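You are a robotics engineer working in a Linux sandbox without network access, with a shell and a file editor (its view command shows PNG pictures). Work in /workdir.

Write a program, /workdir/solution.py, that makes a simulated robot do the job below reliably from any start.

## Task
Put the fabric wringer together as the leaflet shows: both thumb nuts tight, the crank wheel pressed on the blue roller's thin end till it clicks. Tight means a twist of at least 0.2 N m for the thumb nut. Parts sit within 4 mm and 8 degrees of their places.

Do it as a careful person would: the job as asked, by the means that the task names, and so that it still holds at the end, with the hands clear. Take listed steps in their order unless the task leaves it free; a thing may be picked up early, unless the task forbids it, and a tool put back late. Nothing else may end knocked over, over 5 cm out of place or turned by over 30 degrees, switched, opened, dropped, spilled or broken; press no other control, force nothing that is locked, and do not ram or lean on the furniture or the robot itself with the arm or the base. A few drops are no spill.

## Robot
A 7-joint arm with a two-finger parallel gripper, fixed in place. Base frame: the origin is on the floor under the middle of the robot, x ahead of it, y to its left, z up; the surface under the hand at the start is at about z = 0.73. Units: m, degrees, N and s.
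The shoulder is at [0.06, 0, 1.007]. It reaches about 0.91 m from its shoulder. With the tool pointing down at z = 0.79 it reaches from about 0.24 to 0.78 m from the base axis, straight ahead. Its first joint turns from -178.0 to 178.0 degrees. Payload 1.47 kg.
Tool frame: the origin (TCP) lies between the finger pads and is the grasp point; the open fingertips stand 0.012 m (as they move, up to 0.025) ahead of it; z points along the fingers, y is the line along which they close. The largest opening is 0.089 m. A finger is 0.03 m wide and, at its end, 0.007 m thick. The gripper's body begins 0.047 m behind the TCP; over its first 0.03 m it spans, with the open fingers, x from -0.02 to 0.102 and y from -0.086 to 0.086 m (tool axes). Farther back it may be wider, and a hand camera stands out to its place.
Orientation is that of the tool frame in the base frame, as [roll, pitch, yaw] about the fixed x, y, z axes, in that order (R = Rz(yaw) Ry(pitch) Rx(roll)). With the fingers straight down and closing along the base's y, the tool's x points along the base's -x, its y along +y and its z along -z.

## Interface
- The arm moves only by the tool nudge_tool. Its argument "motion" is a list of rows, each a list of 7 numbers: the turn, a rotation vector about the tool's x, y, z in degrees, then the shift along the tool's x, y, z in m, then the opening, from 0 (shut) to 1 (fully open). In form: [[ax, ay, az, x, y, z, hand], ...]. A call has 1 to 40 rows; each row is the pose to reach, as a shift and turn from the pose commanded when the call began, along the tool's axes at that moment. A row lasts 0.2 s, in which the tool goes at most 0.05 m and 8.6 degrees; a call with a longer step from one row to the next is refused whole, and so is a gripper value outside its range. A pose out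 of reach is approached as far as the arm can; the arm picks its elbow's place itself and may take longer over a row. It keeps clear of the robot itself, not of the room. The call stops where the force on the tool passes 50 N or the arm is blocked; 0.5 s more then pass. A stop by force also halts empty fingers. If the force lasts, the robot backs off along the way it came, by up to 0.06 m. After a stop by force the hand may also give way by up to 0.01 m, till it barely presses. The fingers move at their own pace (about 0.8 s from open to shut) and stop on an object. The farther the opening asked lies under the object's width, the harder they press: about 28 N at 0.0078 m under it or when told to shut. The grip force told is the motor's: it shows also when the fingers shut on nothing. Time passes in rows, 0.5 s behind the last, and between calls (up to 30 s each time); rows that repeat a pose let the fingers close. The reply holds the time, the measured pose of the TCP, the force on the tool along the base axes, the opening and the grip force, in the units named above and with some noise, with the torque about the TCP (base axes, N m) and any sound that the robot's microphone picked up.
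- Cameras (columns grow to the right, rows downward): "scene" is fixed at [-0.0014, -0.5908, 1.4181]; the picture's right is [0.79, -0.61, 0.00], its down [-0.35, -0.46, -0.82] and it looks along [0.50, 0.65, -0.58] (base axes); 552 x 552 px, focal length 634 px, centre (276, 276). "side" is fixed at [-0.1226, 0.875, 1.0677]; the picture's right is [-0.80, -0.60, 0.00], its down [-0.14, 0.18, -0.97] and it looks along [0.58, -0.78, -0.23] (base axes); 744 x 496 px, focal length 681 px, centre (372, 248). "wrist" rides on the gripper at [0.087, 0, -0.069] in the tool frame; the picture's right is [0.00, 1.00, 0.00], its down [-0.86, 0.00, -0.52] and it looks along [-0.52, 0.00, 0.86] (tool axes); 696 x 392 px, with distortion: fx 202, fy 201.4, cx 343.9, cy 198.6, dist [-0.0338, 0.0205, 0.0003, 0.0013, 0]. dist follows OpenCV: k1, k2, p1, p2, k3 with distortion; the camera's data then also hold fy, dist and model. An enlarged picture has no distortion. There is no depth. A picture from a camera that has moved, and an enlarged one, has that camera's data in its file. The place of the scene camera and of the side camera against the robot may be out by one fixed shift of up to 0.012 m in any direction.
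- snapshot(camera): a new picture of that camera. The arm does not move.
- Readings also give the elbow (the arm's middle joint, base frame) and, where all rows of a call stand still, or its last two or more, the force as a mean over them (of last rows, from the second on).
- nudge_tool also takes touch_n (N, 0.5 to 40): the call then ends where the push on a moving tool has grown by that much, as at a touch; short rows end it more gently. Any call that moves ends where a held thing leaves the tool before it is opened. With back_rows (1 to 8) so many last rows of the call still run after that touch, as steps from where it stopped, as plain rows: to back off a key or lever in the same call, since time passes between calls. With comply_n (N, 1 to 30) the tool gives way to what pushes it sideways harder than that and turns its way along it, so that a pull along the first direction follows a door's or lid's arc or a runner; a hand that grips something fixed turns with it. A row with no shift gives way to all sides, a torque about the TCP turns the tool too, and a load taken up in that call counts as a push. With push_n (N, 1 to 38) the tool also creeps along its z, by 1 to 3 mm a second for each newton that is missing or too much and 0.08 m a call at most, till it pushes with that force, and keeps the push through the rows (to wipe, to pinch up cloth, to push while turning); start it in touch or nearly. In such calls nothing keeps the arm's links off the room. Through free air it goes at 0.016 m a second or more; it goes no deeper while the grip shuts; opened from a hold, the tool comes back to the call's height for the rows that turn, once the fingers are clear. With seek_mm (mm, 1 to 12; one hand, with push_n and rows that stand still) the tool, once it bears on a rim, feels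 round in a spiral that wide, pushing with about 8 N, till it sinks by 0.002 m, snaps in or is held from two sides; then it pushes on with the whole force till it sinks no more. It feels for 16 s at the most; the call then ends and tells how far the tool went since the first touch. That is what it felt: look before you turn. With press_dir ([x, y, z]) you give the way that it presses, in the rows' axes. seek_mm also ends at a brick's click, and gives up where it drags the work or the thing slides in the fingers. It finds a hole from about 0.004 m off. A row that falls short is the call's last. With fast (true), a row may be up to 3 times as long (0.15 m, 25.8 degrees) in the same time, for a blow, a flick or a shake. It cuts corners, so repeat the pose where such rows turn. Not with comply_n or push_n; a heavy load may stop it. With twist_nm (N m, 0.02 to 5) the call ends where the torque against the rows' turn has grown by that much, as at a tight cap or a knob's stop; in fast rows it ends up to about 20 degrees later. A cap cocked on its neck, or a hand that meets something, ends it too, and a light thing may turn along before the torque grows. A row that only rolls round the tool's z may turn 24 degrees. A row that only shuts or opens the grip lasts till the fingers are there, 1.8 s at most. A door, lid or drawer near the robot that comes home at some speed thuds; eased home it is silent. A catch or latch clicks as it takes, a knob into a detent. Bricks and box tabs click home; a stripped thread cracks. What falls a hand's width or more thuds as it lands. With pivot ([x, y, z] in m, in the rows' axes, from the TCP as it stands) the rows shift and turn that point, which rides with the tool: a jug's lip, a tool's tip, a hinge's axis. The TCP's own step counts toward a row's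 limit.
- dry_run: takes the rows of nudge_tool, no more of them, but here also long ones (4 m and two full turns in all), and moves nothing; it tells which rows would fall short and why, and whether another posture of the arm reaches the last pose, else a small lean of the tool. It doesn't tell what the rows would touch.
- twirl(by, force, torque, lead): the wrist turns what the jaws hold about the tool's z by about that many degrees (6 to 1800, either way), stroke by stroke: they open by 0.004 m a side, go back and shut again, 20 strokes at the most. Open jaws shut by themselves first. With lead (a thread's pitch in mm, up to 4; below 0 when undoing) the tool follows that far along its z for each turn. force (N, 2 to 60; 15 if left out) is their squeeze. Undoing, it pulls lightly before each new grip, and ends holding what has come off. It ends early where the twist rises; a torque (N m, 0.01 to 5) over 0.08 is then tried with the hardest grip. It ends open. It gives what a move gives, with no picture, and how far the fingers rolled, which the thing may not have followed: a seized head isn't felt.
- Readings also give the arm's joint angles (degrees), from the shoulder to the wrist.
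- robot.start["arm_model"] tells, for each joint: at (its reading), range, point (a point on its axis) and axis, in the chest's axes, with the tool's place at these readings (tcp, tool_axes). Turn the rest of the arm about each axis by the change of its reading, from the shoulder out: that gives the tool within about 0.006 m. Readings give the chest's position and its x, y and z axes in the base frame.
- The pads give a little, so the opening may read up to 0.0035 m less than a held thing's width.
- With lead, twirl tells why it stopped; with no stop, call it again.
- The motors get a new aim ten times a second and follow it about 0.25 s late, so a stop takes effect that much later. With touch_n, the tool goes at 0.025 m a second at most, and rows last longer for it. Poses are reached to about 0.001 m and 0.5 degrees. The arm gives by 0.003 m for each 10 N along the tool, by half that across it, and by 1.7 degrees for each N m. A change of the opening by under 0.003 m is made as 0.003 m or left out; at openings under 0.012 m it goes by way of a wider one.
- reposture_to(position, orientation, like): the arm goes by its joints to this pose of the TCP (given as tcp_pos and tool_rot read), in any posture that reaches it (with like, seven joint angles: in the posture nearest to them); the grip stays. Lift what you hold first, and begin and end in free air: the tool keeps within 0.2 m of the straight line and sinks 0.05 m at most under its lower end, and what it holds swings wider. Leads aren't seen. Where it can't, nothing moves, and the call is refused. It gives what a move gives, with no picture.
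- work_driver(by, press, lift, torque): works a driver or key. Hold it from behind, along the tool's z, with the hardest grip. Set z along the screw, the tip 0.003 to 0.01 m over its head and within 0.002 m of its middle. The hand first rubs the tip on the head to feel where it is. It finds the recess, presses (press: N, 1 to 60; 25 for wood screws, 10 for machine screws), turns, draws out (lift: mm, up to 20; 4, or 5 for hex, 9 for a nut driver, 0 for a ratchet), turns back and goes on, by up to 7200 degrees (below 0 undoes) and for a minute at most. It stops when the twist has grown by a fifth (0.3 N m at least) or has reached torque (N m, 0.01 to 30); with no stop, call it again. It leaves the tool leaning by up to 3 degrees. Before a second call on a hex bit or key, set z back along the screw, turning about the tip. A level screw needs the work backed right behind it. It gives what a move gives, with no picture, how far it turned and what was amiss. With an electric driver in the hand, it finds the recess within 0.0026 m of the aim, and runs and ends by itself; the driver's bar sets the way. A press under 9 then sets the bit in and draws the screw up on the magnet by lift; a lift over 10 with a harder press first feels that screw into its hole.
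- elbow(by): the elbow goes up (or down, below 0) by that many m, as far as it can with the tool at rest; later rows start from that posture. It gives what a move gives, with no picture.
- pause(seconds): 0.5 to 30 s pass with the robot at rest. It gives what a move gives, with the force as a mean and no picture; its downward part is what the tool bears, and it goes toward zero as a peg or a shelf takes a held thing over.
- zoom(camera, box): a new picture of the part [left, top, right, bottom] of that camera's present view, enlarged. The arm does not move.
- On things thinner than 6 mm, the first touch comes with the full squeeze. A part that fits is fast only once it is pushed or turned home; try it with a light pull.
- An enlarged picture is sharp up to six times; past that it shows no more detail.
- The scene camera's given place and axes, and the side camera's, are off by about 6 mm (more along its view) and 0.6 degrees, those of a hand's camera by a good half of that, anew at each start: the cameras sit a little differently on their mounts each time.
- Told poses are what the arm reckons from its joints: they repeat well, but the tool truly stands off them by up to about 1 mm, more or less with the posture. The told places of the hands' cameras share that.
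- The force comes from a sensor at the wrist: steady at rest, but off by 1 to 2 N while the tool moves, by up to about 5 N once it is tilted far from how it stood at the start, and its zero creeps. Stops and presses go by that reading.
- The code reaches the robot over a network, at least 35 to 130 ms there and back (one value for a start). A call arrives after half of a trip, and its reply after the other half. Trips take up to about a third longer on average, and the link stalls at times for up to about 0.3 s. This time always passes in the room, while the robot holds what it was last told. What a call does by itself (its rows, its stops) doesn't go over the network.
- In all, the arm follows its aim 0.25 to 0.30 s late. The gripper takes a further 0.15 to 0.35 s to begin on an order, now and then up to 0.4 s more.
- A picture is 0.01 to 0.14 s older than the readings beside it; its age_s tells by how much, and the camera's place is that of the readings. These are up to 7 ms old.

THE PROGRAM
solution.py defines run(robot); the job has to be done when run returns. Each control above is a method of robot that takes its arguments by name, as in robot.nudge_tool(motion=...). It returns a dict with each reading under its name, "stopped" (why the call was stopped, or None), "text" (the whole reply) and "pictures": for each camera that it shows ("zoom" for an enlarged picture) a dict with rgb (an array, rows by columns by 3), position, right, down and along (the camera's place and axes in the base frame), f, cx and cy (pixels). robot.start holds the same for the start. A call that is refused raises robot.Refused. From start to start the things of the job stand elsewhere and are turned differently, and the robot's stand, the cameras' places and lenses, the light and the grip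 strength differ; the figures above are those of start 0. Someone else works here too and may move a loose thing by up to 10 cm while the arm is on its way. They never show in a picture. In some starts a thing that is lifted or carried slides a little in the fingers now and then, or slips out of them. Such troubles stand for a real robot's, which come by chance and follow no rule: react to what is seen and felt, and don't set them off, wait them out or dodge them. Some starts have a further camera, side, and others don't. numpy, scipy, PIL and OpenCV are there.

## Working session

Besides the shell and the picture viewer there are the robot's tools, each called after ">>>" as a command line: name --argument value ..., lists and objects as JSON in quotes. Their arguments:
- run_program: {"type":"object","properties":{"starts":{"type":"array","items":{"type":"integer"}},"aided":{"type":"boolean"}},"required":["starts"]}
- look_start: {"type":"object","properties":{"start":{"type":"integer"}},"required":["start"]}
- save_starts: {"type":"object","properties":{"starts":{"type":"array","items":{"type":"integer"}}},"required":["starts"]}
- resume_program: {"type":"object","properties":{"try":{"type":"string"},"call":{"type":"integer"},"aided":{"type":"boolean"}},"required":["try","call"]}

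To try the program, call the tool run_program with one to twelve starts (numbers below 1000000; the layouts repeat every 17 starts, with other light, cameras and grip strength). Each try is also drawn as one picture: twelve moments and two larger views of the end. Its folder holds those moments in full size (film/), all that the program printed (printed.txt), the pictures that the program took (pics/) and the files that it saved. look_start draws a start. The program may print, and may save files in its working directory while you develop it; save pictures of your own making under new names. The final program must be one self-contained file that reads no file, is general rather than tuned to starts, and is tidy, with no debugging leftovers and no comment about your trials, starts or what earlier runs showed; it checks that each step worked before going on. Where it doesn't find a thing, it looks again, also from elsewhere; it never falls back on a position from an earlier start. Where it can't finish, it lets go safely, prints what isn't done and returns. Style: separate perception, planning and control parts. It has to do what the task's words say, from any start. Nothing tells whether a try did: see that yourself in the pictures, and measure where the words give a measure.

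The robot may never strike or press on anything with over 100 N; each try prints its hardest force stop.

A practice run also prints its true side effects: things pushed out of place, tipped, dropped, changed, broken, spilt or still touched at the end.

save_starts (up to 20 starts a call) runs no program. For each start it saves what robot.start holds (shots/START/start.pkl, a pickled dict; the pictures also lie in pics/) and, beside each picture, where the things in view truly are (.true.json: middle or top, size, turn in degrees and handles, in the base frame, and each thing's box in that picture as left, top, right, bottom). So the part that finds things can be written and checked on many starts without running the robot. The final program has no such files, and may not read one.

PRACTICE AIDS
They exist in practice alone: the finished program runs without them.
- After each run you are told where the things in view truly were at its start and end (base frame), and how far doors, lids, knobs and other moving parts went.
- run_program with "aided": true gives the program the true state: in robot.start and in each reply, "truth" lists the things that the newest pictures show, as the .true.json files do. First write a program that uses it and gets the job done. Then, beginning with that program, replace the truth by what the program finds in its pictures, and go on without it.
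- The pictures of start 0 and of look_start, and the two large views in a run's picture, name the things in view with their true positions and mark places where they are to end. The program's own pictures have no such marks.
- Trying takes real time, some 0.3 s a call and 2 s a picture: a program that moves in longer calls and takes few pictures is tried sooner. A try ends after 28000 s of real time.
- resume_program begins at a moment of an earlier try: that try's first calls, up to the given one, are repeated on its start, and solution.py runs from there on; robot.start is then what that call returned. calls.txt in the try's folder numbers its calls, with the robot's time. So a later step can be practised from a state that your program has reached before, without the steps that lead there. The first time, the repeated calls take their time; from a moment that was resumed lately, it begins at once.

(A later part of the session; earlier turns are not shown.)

```bash
cd /workdir && cat src/34_measure.py src/40_kin.py src/50_arm.py src/52_move.py
```

```text
def polished(item, view, screens):
    """A small part's best fit from starts all round it: gloss and shadows mislead its colour."""
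    toward = unit((view.eye[:3, 3] - item.middle) * (1, 1, 0))
    starts = [shifted(item.pose, (ahead * toward + aside * np.cross(Z, toward)) * MM)
              for aside in (0, -4, 4) for ahead in (0, -3, 3, -6, 6, -9, 9)]
    best = None
    for start in starts:
        found = refine(Item(item.kind, start), [view], (3, 3, 2, 3, 3, 8), 2.5 * MM, [screens])
        if best is None or found.merit > best.merit + 0.05:
            best = found
        if best.merit > 0.85:
            break
    return Item(item.kind, best.pose, item.merit)


def settled(item, view, height, screens):
    """A part fitted again as lying flat, and at the mat's height if it is about there."""
    down = item.pose[:3, :3].T @ -Z
    flat = down * (1, 1, 0) if item.kind.round and abs(down[2]) < 0.7 else np.round(down)
    if angle_between(down, flat) > (9 if item.kind in SMALL_KINDS else 2) or np.abs(flat).sum() > 1.5:
        return item
    rotation = item.pose[:3, :3] @ aligning(flat, down)
    level = pose(item.middle - rotation @ item.kind.solid.middle, rotation)
    sunk = height - apply(level, item.kind.skin)[:, 2].min()
    on_mat = abs(sunk) < 4.5 * MM
    ray = item.middle - view.eye[:3, 3]
    guess = Item(item.kind, shifted(level, ray / ray[2] * sunk * on_mat))
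    found = refine(guess, [view], (2, 2, 0 if on_mat else 2, 0, 0, 5), 1.5 * MM, [screens])
    return Item(item.kind, found.pose, item.merit)


def coloured_share(view, item, screens):
    """How much of what ought to show of an item has its colour."""
    inner = cv2.erode(view.silhouette(item.body), np.ones((3, 3)))
    pixels = np.argwhere(inner)
    pixels = pixels[::1 + len(pixels) // 3000]
    rays = np.c_[(pixels[:, ::-1] + 0.5 - view.centre) / view.focal, np.ones(len(pixels))]
    depths = []
    for solid, where in [item.body, *screens]:
        local = inverse(where) @ view.eye
        depths.append(solid.cast(local[:3, 3], rays @ local[:3, :3].T)[0])
    shown = pixels[np.isfinite(depths[0]) & (np.argmin(depths, axis=0) == 0)]
    return float(view.colours[item.kind.colour][tuple(shown.T)].sum() / max(len(shown), 1))


def recognise(item, view, screens, spread):
    """An item that may be partly hidden, fitted to a view and judged by edges and colour."""
    seen = refine(item, [view], spread, 3 * MM, [screens])
    seen.merit = math.sqrt(seen.merit * coloured_share(view, seen, screens))
    return seen


def measure_load(view, load, tool, screens, lifted):
    """How a part lies in the fingers, as an item in the tool frame.

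    One picture hardly tells a shift across the fingers from a slide along them.  But till it is
    lifted the part keeps its height, and from then on it can only slide down or tip.
    """
    pads = pose((fingertip(load.kind.across) - 5 * MM) * Z)

    def fitted(x, z, tilt, spread):
        unknown = Unknown(pads @ pose((x * MM, 0, z * MM), turn(Y, tilt)), spread)
        sighting = Sighting.of(view, load.kind.solid, tool, unknown, inverse(pads) @ load.pose,
                               screens=screens)
        fit([sighting], 3 * MM)
        return Item(load.kind, unknown.pose @ inverse(pads) @ load.pose, sighting.support())

    if lifted:
        steady = fitted(0, 0, 0, (0.15, 0.3, 0, 0, 0, 0.2))
        spread = (0.2 + 4 * abs(tool[2, 0]), 0.3, 2.5, 0.3, 4, 0.3)
        starts = itertools.product([0], (0, 4, 8, -4), (0, -5, 5, -12, 12, -22, 22))
    else:
        spread = (2.5, 0.6, 0.2, 0.3, 0.3, 1)
        steady, starts = fitted(0, 0, 0, spread), [(x, 0, 0) for x in (-4, 4, -8, 8, -12, 12)]
    best, lead = steady, 0.1
    for start in starts:
        other = fitted(*start, spread)
        if other.merit > best.merit + lead:
            best, lead = other, 0.03
        if best.merit > 0.8:
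            break
    return best


class HandCamera:
    """Takes enlarged pictures with the wrist camera and learns where it truly sits on the hand."""

    def __init__(self, robot, tool):
        self.robot = robot
        self.lens = View(robot.start["pictures"]["wrist"])
        self.told = inverse(tool) @ self.lens.told
        self.mount, self.balance = np.eye(4), None

    def at(self, tool):
        """The whole camera as it stands at a pose of the tool."""
        return Camera(tool @ self.told @ inverse(self.mount), self.lens.focal, self.lens.centre,
                      self.lens.size)

    def look(self, tool, points):
        """An enlarged picture that holds the points, as far as the camera sees them."""
        size = self.lens.size
        pixels = np.clip(self.at(tool).project(points), 0, size)
        low, high = pixels.min(axis=0), pixels.max(axis=0)
        half = size / 2 * np.clip(((high - low + 6) / size).max(), 1 / 6, 0.999)
        middle = np.clip((low + high) / 2, half + 0.1, size - half - 0.1)
        box = np.concatenate([middle - half, middle + half])
        picture = self.robot.zoom(camera="wrist", box=box.tolist())["pictures"]["zoom"]
        view = View(picture, self.mount, self.balance)
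        self.balance = view.balance
        return view

    def calibrate(self, looks, frame):
        """Learns the mount from (view, hand) pairs that show the frame; returns its pose."""
        mount = Unknown(np.eye(4), (4, 4, 4, 0.5, 0.5, 0.5))
        place = Unknown(frame, (6, 6, 4, 0, 0, 2))
        sightings = []
        for view, hand in looks:
            slack = Unknown(frame, (0.3, 0.3, 0.3, 0.03, 0.03, 0.03))
            sightings.append(Sighting(view, FRAME.solid, mount, inverse(view.told), slack,
                                      inverse(frame), place, screens=[hand]))
        for reach in (9 * MM, 3 * MM):
            fit(sightings, reach)
        if min(sighting.support() for sighting in sightings) < 0.6:
            return None
        self.mount = mount.pose
        return place.pose

    def lower(self, distance):
        """Corrects the mount by a distance along the fingers."""
        eye = shifted(self.told @ inverse(self.mount), distance * Z)
        self.mount = inverse(eye) @ self.told


# ======================================================================================
# Planning
# ======================================================================================

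class Kinematics:
    """The arm's joints: where they put the tool, and which angles reach a pose."""

    USUAL = np.array([0.0, 0.0, 0.0, 125.0, 0.0, 55.0, 0.0])
    STRAIN = np.array([0.0, 0.3, 1.0, 0.0, 0.25, 0.0, 0.1])
    NEAREST = 0.2
    MARGIN = np.array([10.0, 10.0, 10.0, 3.0, 12.0, 10.0, 8.0])

    def __init__(self, start):
        model = start["arm_model"]
        chest = pose(start["chest position"], np.array(start["chest axes"]).T)
        self.at = np.array(model["at"])
        self.limits = np.array(model["range"]).T + np.outer([1, -1], self.MARGIN)
        self.points = apply(chest, model["point"])
        self.axes = np.array([unit(a) for a in model["axis"]]) @ chest[:3, :3].T
        self.tool = chest @ pose(model["tcp"], squared(np.array(model["tool_axes"]).T))
        self.shoulder = self.points[1]
        self.cross = np.array([np.cross(np.eye(3), a) for a in self.axes])

    def forward(self, joints):
        """Tool poses, joint points and joint axes for rows of joint angles."""
        angles = np.radians(np.atleast_2d(joints) - self.at)[..., None, None]
        steps = np.tile(np.eye(4), (len(angles), 7, 1, 1))
        steps[..., :3, :3] += (np.sin(angles) * self.cross
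                               + (1 - np.cos(angles)) * (self.cross @ self.cross))
        steps[..., :3, 3] = self.points - np.einsum("njab,jb->nja", steps[..., :3, :3], self.points)
        for j in range(1, 7):
            steps[:, j] = steps[:, j - 1] @ steps[:, j]
        points = np.einsum("njab,jb->nja", steps[..., :3, :3], self.points) + steps[..., :3, 3]
        axes = np.einsum("njab,jb->nja", steps[..., :3, :3], self.axes)
        return steps[:, 6] @ self.tool, points, axes

    def solve(self, targets, seeds, rounds=30, relax=0.0):
        """Joint angles for each target from its seed, and whether they reach it."""
        joints = np.array(seeds, float)
        for left in range(rounds, -1, -1):
            tools, points, axes = self.forward(joints)
            turns = targets[:, :3, :3] @ tools[:, :3, :3].transpose(0, 2, 1)
            error = np.c_[(targets - tools)[:, :3, 3], 0.3 * Rotation.from_matrix(turns).as_rotvec()]
            if left == 0:
                return joints, np.linalg.norm(error, axis=1) < 1.0 * MM
            columns = np.concatenate([np.cross(axes, tools[:, None, :3, 3] - points), 0.3 * axes], 2)
            drift = np.radians(self.USUAL - joints) * self.STRAIN * (relax if left > 8 else 0)
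            error -= np.einsum("nja,nj->na", columns, drift)
            gram = columns.transpose(0, 2, 1) @ columns + 2e-4 * np.eye(6)
            step = np.degrees(drift + (columns @ np.linalg.solve(gram, error[..., None]))[..., 0])
            step /= np.maximum(1, np.abs(step).max(axis=1, keepdims=True) / 25)
            joints = np.clip(joints + step, *self.limits)

    def strain(self, joints):
        """How awkward a posture is: far from the usual one, near a limit or near a dead point."""
        room = np.minimum(joints - self.limits[0], self.limits[1] - joints)
        cramped = (np.maximum(0, 1 - room[..., [4, 6]] / 25) ** 2).sum(axis=-1)
        cramped += np.maximum(0, 1 - room[..., 3] / 12) ** 2 / 2
        dead = np.maximum(0, 1 - joints[..., 5] / 22) ** 2
        return ((self.STRAIN * np.radians(joints - self.USUAL) ** 2).sum(axis=-1)
                + cramped + np.minimum(dead, 1.5))

    def postures(self, targets):
        """The least awkward posture for each target and its strain, infinite if out of reach."""
        targets = np.asarray(targets)
        variants = [(0, 0, 55), (0, 70, 55), (0, -70, 55), (0, 0, -25), (35, 0, 55), (-35, 0, 55)]
        seeds = np.tile(self.USUAL, (len(targets), len(variants), 1))
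        seeds[:, :, [2, 4, 5]] = variants
        for target, rows in zip(targets, seeds):
            azimuth = heading(target[:3, 3] - 0.2 * target[:3, 2] - self.shoulder)
            rows[:, 0] = azimuth - rows[:, 2]
        tools = self.forward(seeds.reshape(-1, 7))[0]
        many = np.repeat(targets, len(variants), axis=0)
        between = tools[:, :3, :3].transpose(0, 2, 1) @ many[:, :3, :3]
        roll = np.arctan2(between[:, 1, 0] - between[:, 0, 1], between[:, 0, 0] + between[:, 1, 1])
        seeds = seeds.reshape(-1, 7)
        seeds[:, 6] = np.degrees(roll)
        joints, reached = self.solve(many, seeds, relax=0.3)
        wrists = self.forward(joints)[1][:, 4] - self.shoulder
        reached &= (np.hypot(wrists[:, 0], wrists[:, 1]) > self.NEAREST) | (wrists[:, 2] > -0.005)
        strains = np.where(reached, self.strain(joints), np.inf).reshape(len(targets), -1)
        best = strains.argmin(axis=1) + np.arange(len(targets)) * len(variants)
        return joints[best], strains.min(axis=1)


# ======================================================================================
# Control
# ======================================================================================

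class Setback(Exception):
    """A step went wrong in a way that a fresh look and another try may mend."""


class Arm:
    """Moves the tool by poses in the base frame and keeps the latest readings."""

    GIVE = 0.3 * MM

    def __init__(self, robot):
        self.robot, self.sounds = robot, []
        self._read(robot.start)
        self.aim = self.tool
        self.opening = self.width

    def _read(self, reply):
        rotation = Rotation.from_euler("xyz", reply["tool_rot"], degrees=True).as_matrix()
        self.tool = pose(reply["tcp_pos"], rotation)
        self.joints = np.array(reply["joint angles"])
        self.force = np.array(reply.get("mean force") or reply["ft_force"])
        self.torque = np.array(reply["wrist_torque"])
        self.width = reply["grip_width"]
        self.text = reply["text"]
        self.sounds += [line for line in self.text.splitlines() if line.startswith("heard")]

    def _rows(self, poses):
        hand = min(1.0, self.opening / FULL_OPENING)
        steps = [inverse(self.aim) @ p for p in poses]
        return [[*rotation_vector(s[:3, :3]).tolist(), *s[:3, 3].tolist(), hand] for s in steps]

    def _track(self, expected):
        """Keeps the commanded pose in step with the measured one, past the arm's small scatter."""
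        shift = self.tool[:3, 3] - expected[:3, 3]
        lean = rotation_vector(self.tool[:3, :3] @ expected[:3, :3].T)
        slack = 0.8 * MM + 0.3 * MM * np.linalg.norm(self.force)
        shift -= np.clip(shift, -slack, slack)
        lean -= np.clip(lean, -0.5, 0.5)
        self.aim = pose(expected[:3, 3] + shift, turn(lean, np.linalg.norm(lean)) @ expected[:3, :3])

    def follow(self, waypoints, stride=0.04, swing=8.0, hold=0, **options):
        """Goes through the poses.  Returns None, or why it stopped: touch, lost or blocked."""
        poses = between([self.aim, *waypoints], stride, swing)[1:]
        poses += poses[-1:] * hold
        while poses:
            count = 1
            while count < min(40, len(poses)) and gap_between(self.aim, poses[count])[1] < 165:
                count += 1
            batch, poses = poses[:count], poses[count:]
            reply = self.robot.nudge_tool(motion=self._rows(batch), **options)
            self._read(reply)
            why = reply["stopped"] or ""
            if "as much as was asked" in why:
                self._track(self._nearest_on([self.aim, *batch]))
                return "touch"
            if why or "out of reach" in self.text:
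                self.aim = self.tool
                return "lost" if "left the tool" in why else "blocked"
            self._track(batch[-1])
        return None

    def _nearest_on(self, poses):
        fine = between(poses, 0.2 * MM, 0.3)
        places = np.array([p[:3, 3] + 0.03 * p[:3, 0] for p in fine])
        here = self.tool[:3, 3] + 0.03 * self.tool[:3, 0]
        return fine[np.linalg.norm(places - here, axis=1).argmin()]

    def move(self, *waypoints, **options):
        """A move through free air, which nothing ought to stop."""
        why = self.follow(waypoints, **options)
        if why:
            raise Setback({"lost": "the part left the fingers", "touch": "the hand met something",
                           "blocked": "the arm stopped short"}[why])

    def feel(self, target, newtons, stride=0.005):
        """A slow move that ends at a touch.  Returns whether it touched."""
        why = self.follow([target], stride=stride, touch_n=newtons)
        if why == "lost":
            raise Setback("the part left the fingers")
        return why is not None

    def push(self, direction, newtons):
        """Presses on for a moment with a steady force, and gives way to the sides."""
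        before = self.force
        reply = self.robot.nudge_tool(motion=self._rows([self.aim] * 4), push_n=newtons, comply_n=1,
                                      press_dir=(direction @ self.aim[:3, :3]).tolist())
        self._read(reply)
        if "left the tool" in (reply["stopped"] or ""):
            raise Setback("the part left the fingers")
        pressing = max(0, (before - self.force) @ direction)
        self.aim = shifted(self.tool, self.GIVE * pressing * direction)

    def set_opening(self, opening):
        self.opening = max(0.0, opening)
        self.follow([self.aim])

    def reaches(self, waypoints):
        """Whether the arm, from its present posture, gets through the poses."""
        stride, swing = 0.05, 12.0
        while len(poses := between([self.aim, *waypoints], stride, swing)[1:]) > 40:
            stride, swing, waypoints = stride * 1.3, swing * 1.3, waypoints[::-2][::-1]
        return "every row is in reach" in self.robot.dry_run(motion=self._rows(poses))["text"]

    def reposture(self, target, joints):
        angles = Rotation.from_matrix(target[:3, :3]).as_euler("xyz", degrees=True)
        try:
            reply = self.robot.reposture_to(position=target[:3, 3].tolist(),
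                                            orientation=angles.tolist(), like=joints.tolist())
        except self.robot.Refused as refusal:
            raise Setback(f"the arm can't change its posture: {refusal}") from None
        self._read(reply)
        self._track(target)
        if reply["stopped"]:
            self.aim = self.tool
            raise Setback(reply["stopped"])

    def rest(self):
        """Stands still for a moment, for a steady reading of the force."""
        self._read(self.robot.pause(seconds=0.5))

    def twirl(self, degrees, lead, torque):
        """Screws on what is between the fingers.  Returns whether the torque was reached."""
        reply = self.robot.twirl(by=degrees, lead=lead, torque=torque)
        self._read(reply)
        self.aim, self.opening = self.tool, self.width
        return "rose to the torque" in (reply["stopped"] or "")


class Hand:
    """Takes the hand, and the part in it, through free air and up to things."""

    def __init__(self, arm, planner):
        self.arm, self.planner = arm, planner
        self.load = None

    def body(self):
        return hand_solid(round(self.arm.width, 4)), self.arm.tool

    def bodies(self):
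        """The hand and its load, as things that hide others."""
        loads = [(self.load.kind.room, self.arm.tool @ self.load.pose)] if self.load else []
        return [self.body(), *loads]

    def cloud(self):
        """Points on the hand and its load, in the tool frame."""
        points = hand_skin(round(max(self.arm.width, self.arm.opening), 3))
        if self.load:
            points = np.vstack([points, apply(self.load.pose, self.load.kind.skin)])
        return points

    def move(self, *waypoints, stride=0.04):
        self.arm.move(*waypoints, stride=min(stride, 0.03) if self.load else stride, hold=1)
        if self.load and self.arm.width < self.load.kind.across / 2:
            raise Setback("the part left the fingers")

    def free_pose(self, tool):
        """The nearest pose that is clear of all things and within reach."""
        free = self.planner.within_reach(tool, self.cloud())
        if free is None:
            raise Setback("a place is out of reach")
        return free

    def _path(self, end):
        joints, strain = self.planner.kinematics.postures([end])
        if not np.isfinite(strain[0]):
            raise Setback("a place is out of reach")
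        return self.planner.path(self.arm.aim, self.arm.joints, end, joints[0], self.cloud())

    def aloft(self, tool):
        """The same turn of the tool, high up where the arm can swing freely."""
        shoulder = self.planner.kinematics.shoulder
        outward = unit((tool[:3, 3] - shoulder) * (1, 1, 0))
        wrist = shoulder * (1, 1, 0) + 0.42 * outward + (self.planner.bench.height + 0.32) * Z
        return pose(wrist + 0.15 * tool[:3, 2] * (1, 1, 0), tool[:3, :3])

    def swing(self, end):
        """Goes by the arm's joints, from high up, to a pose that is high up too."""
        joints, strain = self.planner.kinematics.postures([end])
        if not np.isfinite(strain[0]):
            raise Setback("a place is out of reach")
        self.arm.reposture(end, joints[0])

    def travel(self, end):
        """Goes to a pose over everything between; changes the arm's posture if it has to."""
        path = self._path(end)
        if not self.arm.reaches(path):
            self.rise()
            self.arm.follow([shifted(self.aloft(self.arm.aim), -0.1 * Z), self.aloft(self.arm.aim)])
            self.swing(self.aloft(end))
            path = self._path(end)
        self.move(*path)

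    def rise(self):
        """Goes up till it is clear of all things."""
        above = self.planner.cleared(self.arm.aim, self.cloud())
        if above[2, 3] > self.arm.aim[2, 3]:
            free = self.planner.within_reach(self.arm.aim, self.cloud())
            straight = free is None or np.hypot(*(free - above)[:2, 3]) > MM
            self.arm.follow([above if straight else free], stride=0.02)

    def let_go(self):
        """Opens the fingers a little and draws them back."""
        self.load = None
        self.arm.set_opening(self.arm.width + RELEASE + 0.5 * MM)
        self.arm.follow([self.arm.aim @ pose(-0.02 * Z)], stride=0.007)
        self.rise()

    def grip(self, item, plan):
        """From just above: lowers the fingers round a part and closes them."""
        above = shifted(plan.pick, 0.03 * Z)
        if gap_between(self.arm.aim, above)[1] > 10:
            self.travel(self.free_pose(hovering(plan.pick)))
        self.move(shifted(above, max(0, self.arm.aim[2, 3] - above[2, 3]) * Z), above)
        self.arm.feel(plan.pick, 4)
        if self.arm.tool[2, 3] > plan.pick[2, 3] + 2.5 * MM:
            raise Setback("the fingers met something on the way down")
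        self.arm.set_opening(0)
        if not -4 * MM < self.arm.width - plan.grip.width < 2 * MM:
            self.arm.set_opening(plan.opening)
            raise Setback("the fingers didn't close on the part")
        missed = apply(inverse(self.arm.tool), plan.pick[:3, 3]) * (1, 0, 1)
        self.load = Item(item.kind, shifted(inverse(plan.grip.pose), missed))
        self.planner.bench.loose.remove(item)
```

```bash
cd /workdir && cat src/42_plan.py
```

```text
class Bench:
    """What is known to be on the table."""

    def __init__(self, height):
        self.height, self.frame, self.outward, self.limit = height, None, X, np.inf
        self.fitted, self.loose, self.cradles, self.spots = [], [], [], []

    def place_frame(self, frame, height):
        self.height = height
        self.frame = self.on_mat(frame)
        sides = [e * frame[:3, axis] for e in ENDS for axis in (0, 1)]
        self.outward = max(sides, key=lambda side: side @ frame[:3, 3])

    def wanted(self, kind):
        """How many parts of a kind are still to be fitted."""
        return sum(s.kind is kind for s in LEAFLET) - sum(k is kind for k, _ in self.fitted)

    def lacks(self, kind):
        return sum(i.kind is kind and i.merit > 0.52 for i in self.loose) < self.wanted(kind)

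    def take_in(self, found):
        """Keeps the likeliest of the known and the newly seen parts, as many as are wanted."""
        items = [i for i in sifted(self.loose + found) if i.middle @ self.outward < self.limit]
        self.loose = [item for n, item in enumerate(items)
                      if sum(i.kind is item.kind for i in items[:n]) < self.wanted(item.kind)]

    def note_layout(self):
        """Learns from the parts as laid out which way the mat runs and where it surely is."""
        long_parts = [i for i in self.loose if i.kind.patch is not None]
        points = np.array([self.frame[:3, 3], *(i.middle for i in long_parts)])[:, :2]
        if len(points) > 3:
            across = np.append(np.linalg.eigh(np.cov(points.T))[1][:, 0], 0)
            self.outward = across * np.sign(across @ self.outward)
            self.limit = (points @ self.outward[:2]).max() + 0.07
            self.take_in([])
        for item in long_parts:
            if item.kind.cradle:
                where = pose(item.middle, turn(Z, heading(item.pose[:3, 2])))
                self.cradles.append((item.kind.cradle, self.on_mat(where)))
        places = np.array([self.frame[:3, 3], *(i.middle for i in self.loose)])
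        places += 0.2 * (places.mean(axis=0) - places)
        self.spots = [self.on_mat(pose(a + s * (b - a))) for s in (0, 0.25, 0.5)
                      for a, b in itertools.permutations(places, 2)]

    def on_mat(self, where):
        return shifted(where, (self.height - where[2, 3]) * Z)

    def wringer(self):
        if self.frame is None:
            return []
        return [(FRAME.solid, self.frame), *((k.room, self.frame @ at) for k, at in self.fitted)]

    def bodies(self, without=None):
        return [*self.wringer(), *self.cradles,
                *((i.kind.room, i.pose) for i in self.loose if i is not without)]

    def floor(self, points, item=None):
        """Height of the surface under each point.  Beside the mat it's known only at an item."""
        heights = np.full(len(points), self.height)
        if item is not None:
            outline = apply(item.pose, item.kind.skin)
            lowest = outline[:, 2].min()
            if lowest < self.height - 4 * MM:
                brink = (outline[outline[:, 2] < lowest + 1.5 * MM] @ self.outward).max()
                heights[points @ self.outward < brink - MM] = lowest
        return heights

    def gap(self, points, without=None, enough=0.03):
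        """How far the points stay from all things on the table, up to a distance that is enough."""
        low, high = points.min(axis=0) - enough, points.max(axis=0) + enough
        for solid, where in self.bodies(without):
            corners = apply(where, solid.corners)
            if (corners.max(axis=0) > low).all() and (corners.min(axis=0) < high).all():
                local = apply(inverse(where), points)
                near = ((local > solid.bounds[0] - enough) & (local < solid.bounds[1] + enough)).all(1)
                if near.any():
                    enough = min(enough, solid.distance(local[near]).min())
                    if enough <= 0:
                        break
        return enough

    def free_spots(self, item, count):
        """Roomy places on the mat, not far from an item."""
        def merit(spot):
            room = self.gap(spot[None, :3, 3] + 0.02 * Z, item, 0.07)
            from_frame = FRAME.solid.distance(apply(inverse(self.frame), [spot[:3, 3]]))[0]
            return (room + 0.3 * min(from_frame, 0.14) - 0.1 * abs(np.hypot(*spot[:2, 3]) - 0.47)
                    - 0.05 * np.linalg.norm(spot[:3, 3] - item.middle))

        chosen = []
        for spot in sorted(self.spots, key=merit, reverse=True):
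            if len(chosen) < count and all(gap_between(spot, s)[0] > 0.05 for s in chosen):
                chosen.append(spot)
        return chosen


class Grip:
    """A way to hold a part, as the tool's pose in the part's frame.

    The fingers close along `closing` and point along `down`, leaning by `tilt` degrees about the
    closing line.  The point `centre` of the part lies `depth` behind their tips and `side` toward
    the hand camera.  Lengths in millimetres.
    """

    def __init__(self, width, centre, closing, down, depth, side=0, tilt=0, cost=0.0):
        along = turn(closing, tilt) @ down
        axes = np.array([np.cross(closing, along), closing, along]).T
        self.pose = pose(np.array(centre) * MM - axes @ (side * MM, 0, fingertip(width) - depth * MM), axes)
        self.width, self.cost = width, cost


def fitting_grips(kind):
    """The grips with which a part can go into the wringer."""
    def both_ways(centre, closing, down, choices):
        return [Grip(kind.across, centre, e * closing, down, *choice) for e in ENDS for choice in choices]

    if kind is PAN:
        return both_ways((0, 0, 16), Y, -Z, [(9.5, 18)])
    if kind is BAR:
        return both_ways((0, 0, 12), Y, -Z, [(10, 0)])
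    if kind in (BLUE_ROLLER, WHITE_ROLLER):
        return both_ways((0, 0, 0), Y, X, [(9, 18), (5, 18, 0, 0.3)])
    if kind is ROD:
        return both_ways((0, 0, 0), Y, X, [(7, 0), (4, 0, 0, 0.3)])
    if kind is SPRING:
        return both_ways((0, 0, 20), X, -Z, [(5, side, 0, abs(side) / 10) for side in (0, -8, 8)])
    if kind is NUT:
        return both_ways((0, 0, 15), Y, -Z, [(12, 0)])[:1]
    if kind is WHEEL:
        return both_ways((0, 0, 25), Y, -Z, [(11.6, 0, tilt, abs(abs(tilt) - 45) / 50)
                                             for tilt in (-55, -45, -35, 35, 45)])[:5]
    depth = 6.5 if kind is BEARING else 4
    return both_ways((0, 0, 9), X, -Z, [(depth, side, 0, abs(side) / 20) for side in (0, -7, 7)]
                     + [(3, 0, tilt, 1.0) for tilt in (-15, 15)])


def shifting_grips(item, rest):
    """The best grips on a small part that keep the fingers off the table now and in a new rest."""
    kind, (down, later) = item.kind, (p[:3, :3].T @ -Z for p in (item.pose, rest))
    if not kind.round:
        jaws = [(kind.across, X), (0.030, Y)]
    else:
        tipped = [unit(np.cross(Z, d)) for d in (down, later) if abs(d[2]) < 0.97]
        jaws = [(kind.across, c) for c in tipped[:1] or [turn(Z, a) @ X for a in range(0, 180, 30)]]
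    skin = kind.solid.skin(MM) / MM
    offsets = np.array(list(itertools.product(range(-20, 21), np.arange(-8, 12.1, 0.5))))
    grips = []
    for (width, axis), e, tilt in itertools.product(jaws, ENDS, TILTS):
        closing = e * axis
        if max(abs(closing @ down), abs(closing @ later)) > 0.2:
            continue
        contact = skin[skin @ closing > (skin @ closing).max() - 0.1]
        contact = contact[::1 + len(contact) // 80]
        centre = contact.mean(axis=0) - closing * (contact @ closing).mean()
        level = unit(down - closing * (closing @ down))
        along = turn(closing, tilt) @ level
        plane = np.array([np.cross(along, closing), along])
        free = np.all([(centre + offsets @ plane) @ d + 15 * abs(plane[0] @ d) < (skin @ d).max() - 1.5
                       for d in (down, later)], axis=0)
        within = ((contact - centre) @ plane.T)[None] - offsets[:, None]
        bite = np.minimum(15 - np.abs(within[..., 0]), -within[..., 1]).clip(0, 3).mean(axis=1) / 3
        costs = np.where(free & (bite > 0.08), 0.3 / (bite + 0.01) + np.abs(offsets[:, 0]) / 30, np.inf)
        for index in {np.where(zone, costs, np.inf).argmin()
                      for zone in (True, offsets[:, 0] > 7, offsets[:, 0] < -7)}:
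            if np.isfinite(costs[index]):
                side, depth = offsets[index]
                grips.append(Grip(width, centre, closing, level, depth, side, tilt,
                                  costs[index] + (tilt / 60) ** 2 / 2))
    return grips


def placings(kind, rest, spots):
    """Poses of a small part that stands in a given way on the spots, turned every way."""
    rest = shifted(rest, -apply(rest, kind.solid.middle) * (1, 1, 0)
                   - Z * apply(rest, kind.skin)[:, 2].min())
    return [spot @ spin(Z, yaw) @ rest for spot in spots for yaw in range(0, 360, 30)]


class Plan:
    """How a part gets from where it lies to a goal: pick and put are poses of the tool."""

    def __init__(self, cost, grip, pick, opening, goal, drop):
        self.cost, self.grip, self.pick, self.opening = cost, grip, pick, opening
        self.goal, self.drop = goal, drop


class Planner:
    """Chooses grips, postures and paths that keep the hand clear of everything."""

    MARGIN = 0.018

    def __init__(self, kinematics, bench, eye):
        self.kinematics, self.bench, self.eye = kinematics, bench, eye
        self.spurned = []

    def efforts(self, tools, lift=0.06):
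        """The strain of each tool pose, infinite unless the arm can also rise from it."""
        tools = np.array(tools).reshape(-1, 4, 4)
        efforts = np.full(len(tools), np.inf)
        sane = tools[:, 2, 2] < -0.25
        if sane.any():
            both = np.concatenate([tools[sane], [shifted(t, lift * Z) for t in tools[sane]]])
            efforts[sane] = self.kinematics.postures(both)[1].reshape(2, -1).max(axis=0)
        return efforts

    def aversion(self, tool):
        """A cost for trying again at a pose of the tool at which something went wrong."""
        gaps = [gap_between(tool, other) for other in self.spurned]
        return sum(2.5 for distance, angle in gaps if distance < 0.02 and angle < 8)

    def off_floor(self, tool, width, item=None):
        points = apply(tool, hand_skin(width))
        height = points[:, 2] - self.bench.floor(points, item)
        return height.min() > 1.2 * MM and height[hand_skin(width)[:, 2] < -0.04].min() > 5 * MM

    def crowding(self, tool, opening, without, least=2.3 * MM):
        """A cost for how near the hand comes to other things, at a pose and just above it."""
        skin = hand_skin(opening)
        fingers, body = (apply(tool, skin[(skin[:, 2] > -0.04) == low]) for low in (True, False))
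        gap = min(self.bench.gap(points + rise * Z, without, 0.012 + extra) - extra
                  for points, extra in ((fingers, 0), (body, 3 * MM)) for rise in (0, 0.02, 0.05, 0.1))
        return np.inf if gap < least else (1 - gap / 0.012) ** 2

    def hidden(self, item, tool):
        """Whether the wringer stands between the hand camera and an item."""
        eye = apply(tool, self.eye)
        rays = item.surroundings(0) - eye
        lengths = np.linalg.norm(rays, axis=1)
        return any((solid.cast(apply(inverse(where), eye), rays @ where[:3, :3])[0] < 1 - 0.01 / lengths).any()
                   for solid, where in self.bench.wringer())

    def best_pick(self, item, grips, likenesses, without):
        """Cost, tool pose and opening of the easiest way to take an item with one of the grips."""
        picks = [(item.pose @ like @ g.pose, g.width) for like in likenesses for g in grips]
        picks = [(tool, width) for tool, width in picks
                 if tool[2, 2] < -0.45 and self.off_floor(tool, width, item)]
        efforts = self.efforts([tool for tool, _ in picks]) + [self.aversion(p[0]) for p in picks]
        if item.kind.patch is not None:
            efforts += [8 * (1 + tool[2, 2]) for tool, _ in picks]
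        best = (np.inf, None, None)
        for index in np.argsort(efforts):
            tool, width = picks[index]
            for spare, narrowness in ((0.016, 0), (0.007, 0.4)):
                cost = efforts[index] + narrowness
                if cost < best[0]:
                    cost += self.crowding(tool, width + spare, without)
                    cost += 1.5 * (item.kind in SMALL_KINDS and self.hidden(item, hovering(tool)))
                    best = min(best, (cost, tool, width + spare), key=lambda option: option[0])
        return best

    def best_put(self, item, grip, goals, drops):
        """Cost, goal and height of release of the easiest way to bring a gripped item there."""
        opening = grip.width + RELEASE
        options = []
        for goal in goals:
            for drop in drops:
                tool = shifted(goal @ grip.pose, drop * Z)
                if tool[2, 2] < -0.25 and self.off_floor(tool, grip.width):
                    crowding = self.crowding(tool, opening, item)
                    if np.isfinite(crowding):
                        cost = 0.5 * crowding + (drop - drops[0]) / 0.02 + self.aversion(tool)
                        options.append((cost, goal, drop, tool))
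                        break
        if not options:
            return np.inf, None, None
        tools = [o[3] for o in options]
        costs = np.minimum(self.efforts(tools), self.efforts(tools, 0.018) + 0.7)
        costs += [o[0] for o in options]
        return costs.min(), *options[costs.argmin()][1:3]

    def plan(self, item, grips, goals, drops=(0.0,), likenesses=(UPRIGHT,), patience=12):
        """The cheapest way to bring an item to one of the goals, or None."""
        best = None
        for grip in sorted(grips, key=lambda g: g.cost):
            if patience == 0:
                break
            if not self.off_floor(shifted(goals[0] @ grip.pose, drops[-1] * Z), grip.width):
                continue
            taking, pick, opening = self.best_pick(item, [grip], likenesses, item)
            if np.isfinite(taking):
                putting, goal, drop = self.best_put(item, grip, goals, drops)
                if np.isfinite(putting):
                    patience -= 1
                    if best is None or grip.cost + taking + putting < best.cost:
                        best = Plan(grip.cost + taking + putting, grip, pick, opening, goal, drop)
        return best

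    def suits(self, item, plan):
        """Whether a plan's pick is still clear of the things around the item."""
        return np.isfinite(self.crowding(plan.pick, plan.opening, item, 1.6 * MM))

    def plan_fitting(self, item, step):
        """The way from where an item lies straight into the wringer, if there is one."""
        kind = item.kind
        likenesses = [like for like in kind.likenesses
                      if kind.patch is not None or (item.pose @ like)[2, 2] > 0.95]
        return self.plan(item, fitting_grips(kind), [self.bench.frame @ s for s in step.seats],
                         step.drops, likenesses)

    def plan_shifting(self, item):
        """The way to a roomy spot: upright if possible, else lying so that it can be stood up."""
        kind, spots = item.kind, self.bench.free_spots(item, 4)
        uprights = (UPRIGHT, END_FOR_END) if kind in (SPRING, BEARING) else (UPRIGHT,)
        for rest in uprights:
            plan = self.plan(item, shifting_grips(item, rest), placings(kind, rest, spots[:2]))
            if plan:
                return plan
        down = item.pose[:3, :3].T @ -Z
        side = unit(down * (1, 1, 0)) if abs(down[2]) < 0.9 else Y
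        if not kind.round:
            side = Y * (np.sign(side[1]) or 1)
        lying = pose(rotation=aligning(side, -Z))
        grips = [grip for rest in uprights for grip in shifting_grips(Item(kind, lying), rest)
                 if (rest @ grip.pose)[2, 2] < -0.45]
        goals = placings(kind, lying, spots)
        costs = np.array([self.best_pick(Item(kind, goal), grips, [UPRIGHT], item)[0]
                          for goal in goals])
        goals = [goals[i] for i in np.argsort(costs)[:6] if np.isfinite(costs[i])]
        return self.plan(item, shifting_grips(item, lying), goals) if goals else None

    def cleared(self, tool, cloud):
        """The pose, raised till a cloud of points that rides with the tool is clear of all."""
        while True:
            points = apply(tool, cloud)
            room = min(self.bench.gap(points, None, self.MARGIN),
                       points[:, 2].min() - self.bench.height)
            if room > self.MARGIN - 0.1 * MM:
                return tool
            tool = shifted(tool, max(self.MARGIN - room, 5 * MM) * Z)

    def within_reach(self, tool, cloud):
        """The nearest pose in free air that the arm reaches: more upright, or nearer its middle."""
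        outward = (tool[:3, 3] - self.kinematics.shoulder) * (1, 1, 0)
        inward = unit(outward) * np.sign(0.4 - np.linalg.norm(outward))
        lean, axis = angle_between(tool[:3, 2], -Z), np.cross(tool[:3, 2], -Z)
        righted = [pose(tool[:3, 3], turn(axis, by) @ tool[:3, :3])
                   for by in np.arange(2, min(lean, 15) + 0.1, 2)]
        for option in [tool, *righted, *(shifted(tool, by * inward) for by in np.arange(1, 20) * 0.015)]:
            free = self.cleared(option, cloud)
            if np.isfinite(self.efforts([free], 0.015)[0]):
                return free
        return None

    def path(self, start, joints, end, end_joints, cloud):
        """Waypoints that rise over whatever lies between two poses, and turn as the joints do."""
        turned = np.abs(end_joints - joints)[4:].max()
        count = math.ceil(max(1, gap_between(start, end)[0] / 0.025, turned / 12))
        shares = np.linspace(0, 1, count + 1)
        guides = self.kinematics.forward(joints + np.outer(shares, end_joints - joints))[0]
        ends = np.array([start[:3, 3], end[:3, 3]]) - guides[[0, -1], :3, 3] * (1, 1, 0)
        poses = [pose(guide[:3, 3] * (1, 1, 0) + ends[0] + s * (ends[1] - ends[0]), guide[:3, :3])
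                 for s, guide in zip(shares, guides)]
        poses[0], poses[-1] = start, end
        heights = np.array([self.cleared(p, cloud)[2, 3] for p in poses])
        heights = np.minimum(np.maximum.accumulate(heights),
                             np.maximum.accumulate(heights[::-1])[::-1])
        heights = ndimage.maximum_filter1d(heights, 3, mode="nearest")
        return [shifted(p, (h - p[2, 3]) * Z) for p, h in zip(poses, heights)] + [end]


def hovering(pick):
    """The tool pose from which the hand has its last look at a part."""
    return shifted(pick @ pose(-0.05 * Z), 0.025 * Z)


def viewpoint(camera, point, yaw, distance, aside=15, lean=0):
    """The tool pose from which a point lies that far from the hand camera.

    aside: the angle from the fingers' direction to the point.  lean: how far the fingers point
    away from straight down, toward the camera's side.
    """
    rotation = downward(yaw) @ turn(Y, lean)
    return pose(point - rotation @ (camera.told[:3, 3] + distance * turn(Y, -aside) @ Z), rotation)


class Step:
    """One line of the leaflet: a part and its place in the frame (millimetres).

    entry: how far from its place it first meets the frame.  turns: the ways round in which it
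    may go there.  drops: how far above its place it may be let go, the best first.  way: the
    direction from which it comes.
    """

    def __init__(self, kind, place, entry, turns=(UPRIGHT,), drops=(0,), way=Z):
        self.kind, self.entry, self.drops, self.way = kind, entry * MM, np.array(drops) * MM, way
        self.seats = [pose(np.array(place) * MM) @ t for t in turns]
        self.play = (1, 1, 0.5, 2, 2, 2) if kind in SMALL_KINDS else (1.2, 0.7, 0.4, 0.3, 0.3, 0.5)

    def mishaps(self):
        """Where the part may have been caught on the way to its seat."""
        middle = pose(self.kind.solid.middle)
        tilts = (0, 30, -30, 60, -60, 90) if self.kind is SPRING else (0,)
        return [shifted(self.seats[0] @ middle @ spin(X, tilt) @ inverse(middle), rise * self.way)
                for tilt in tilts for rise in np.arange(0, self.entry + 8 * MM, 4 * MM)
                if tilt or rise]


RELEASE = 6 * MM
TILTS = (0, -15, 15, -32, 32, -45, 45, -58, 58)
ANY_WAY = [spin(Z, yaw) for yaw in range(0, 360, 30)]
LEAFLET = [
    Step(PAN, (0, 0, 13.3), 5.3),
    *(Step(BEARING, (e * 105, 0, 27.3), 106.7, drops=range(50, 80, 2)) for e in ENDS),
    Step(BLUE_ROLLER, (0, 0, 52.3), 88.7, [LYING]),
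    Step(WHITE_ROLLER, (0, 0, 88.3), 52.7, [LYING]),
    *(Step(BLOCK, (e * 105, 0, 95.3), 38.7, drops=(0, 2, 4, 8)) for e in ENDS),
    *(Step(SPRING, (e * 105, 0, 113.3), 20.7, drops=(4.5,)) for e in ENDS),
    Step(BAR, (0, 0, 134), 26),
    *(Step(NUT, (e * 105, e * 17.5, 146), 14, ANY_WAY) for e in ENDS),
    *(Step(ROD, (0, e * 45.5, 70.5), 11,
           [pose(e * np.clip(20 - lean, 0, 8) / 2 * MM * Y) @ spin(X, -e * lean) @ LYING
            for lean in (40, 35, 30, 25, 20, 15, 13.5, 12, 9, 3)], range(0, 80, 2)) for e in ENDS),
    Step(WHEEL, (120.5, 0, 52.3), 17, [LYING @ way for way in ANY_WAY], way=X),
]
```

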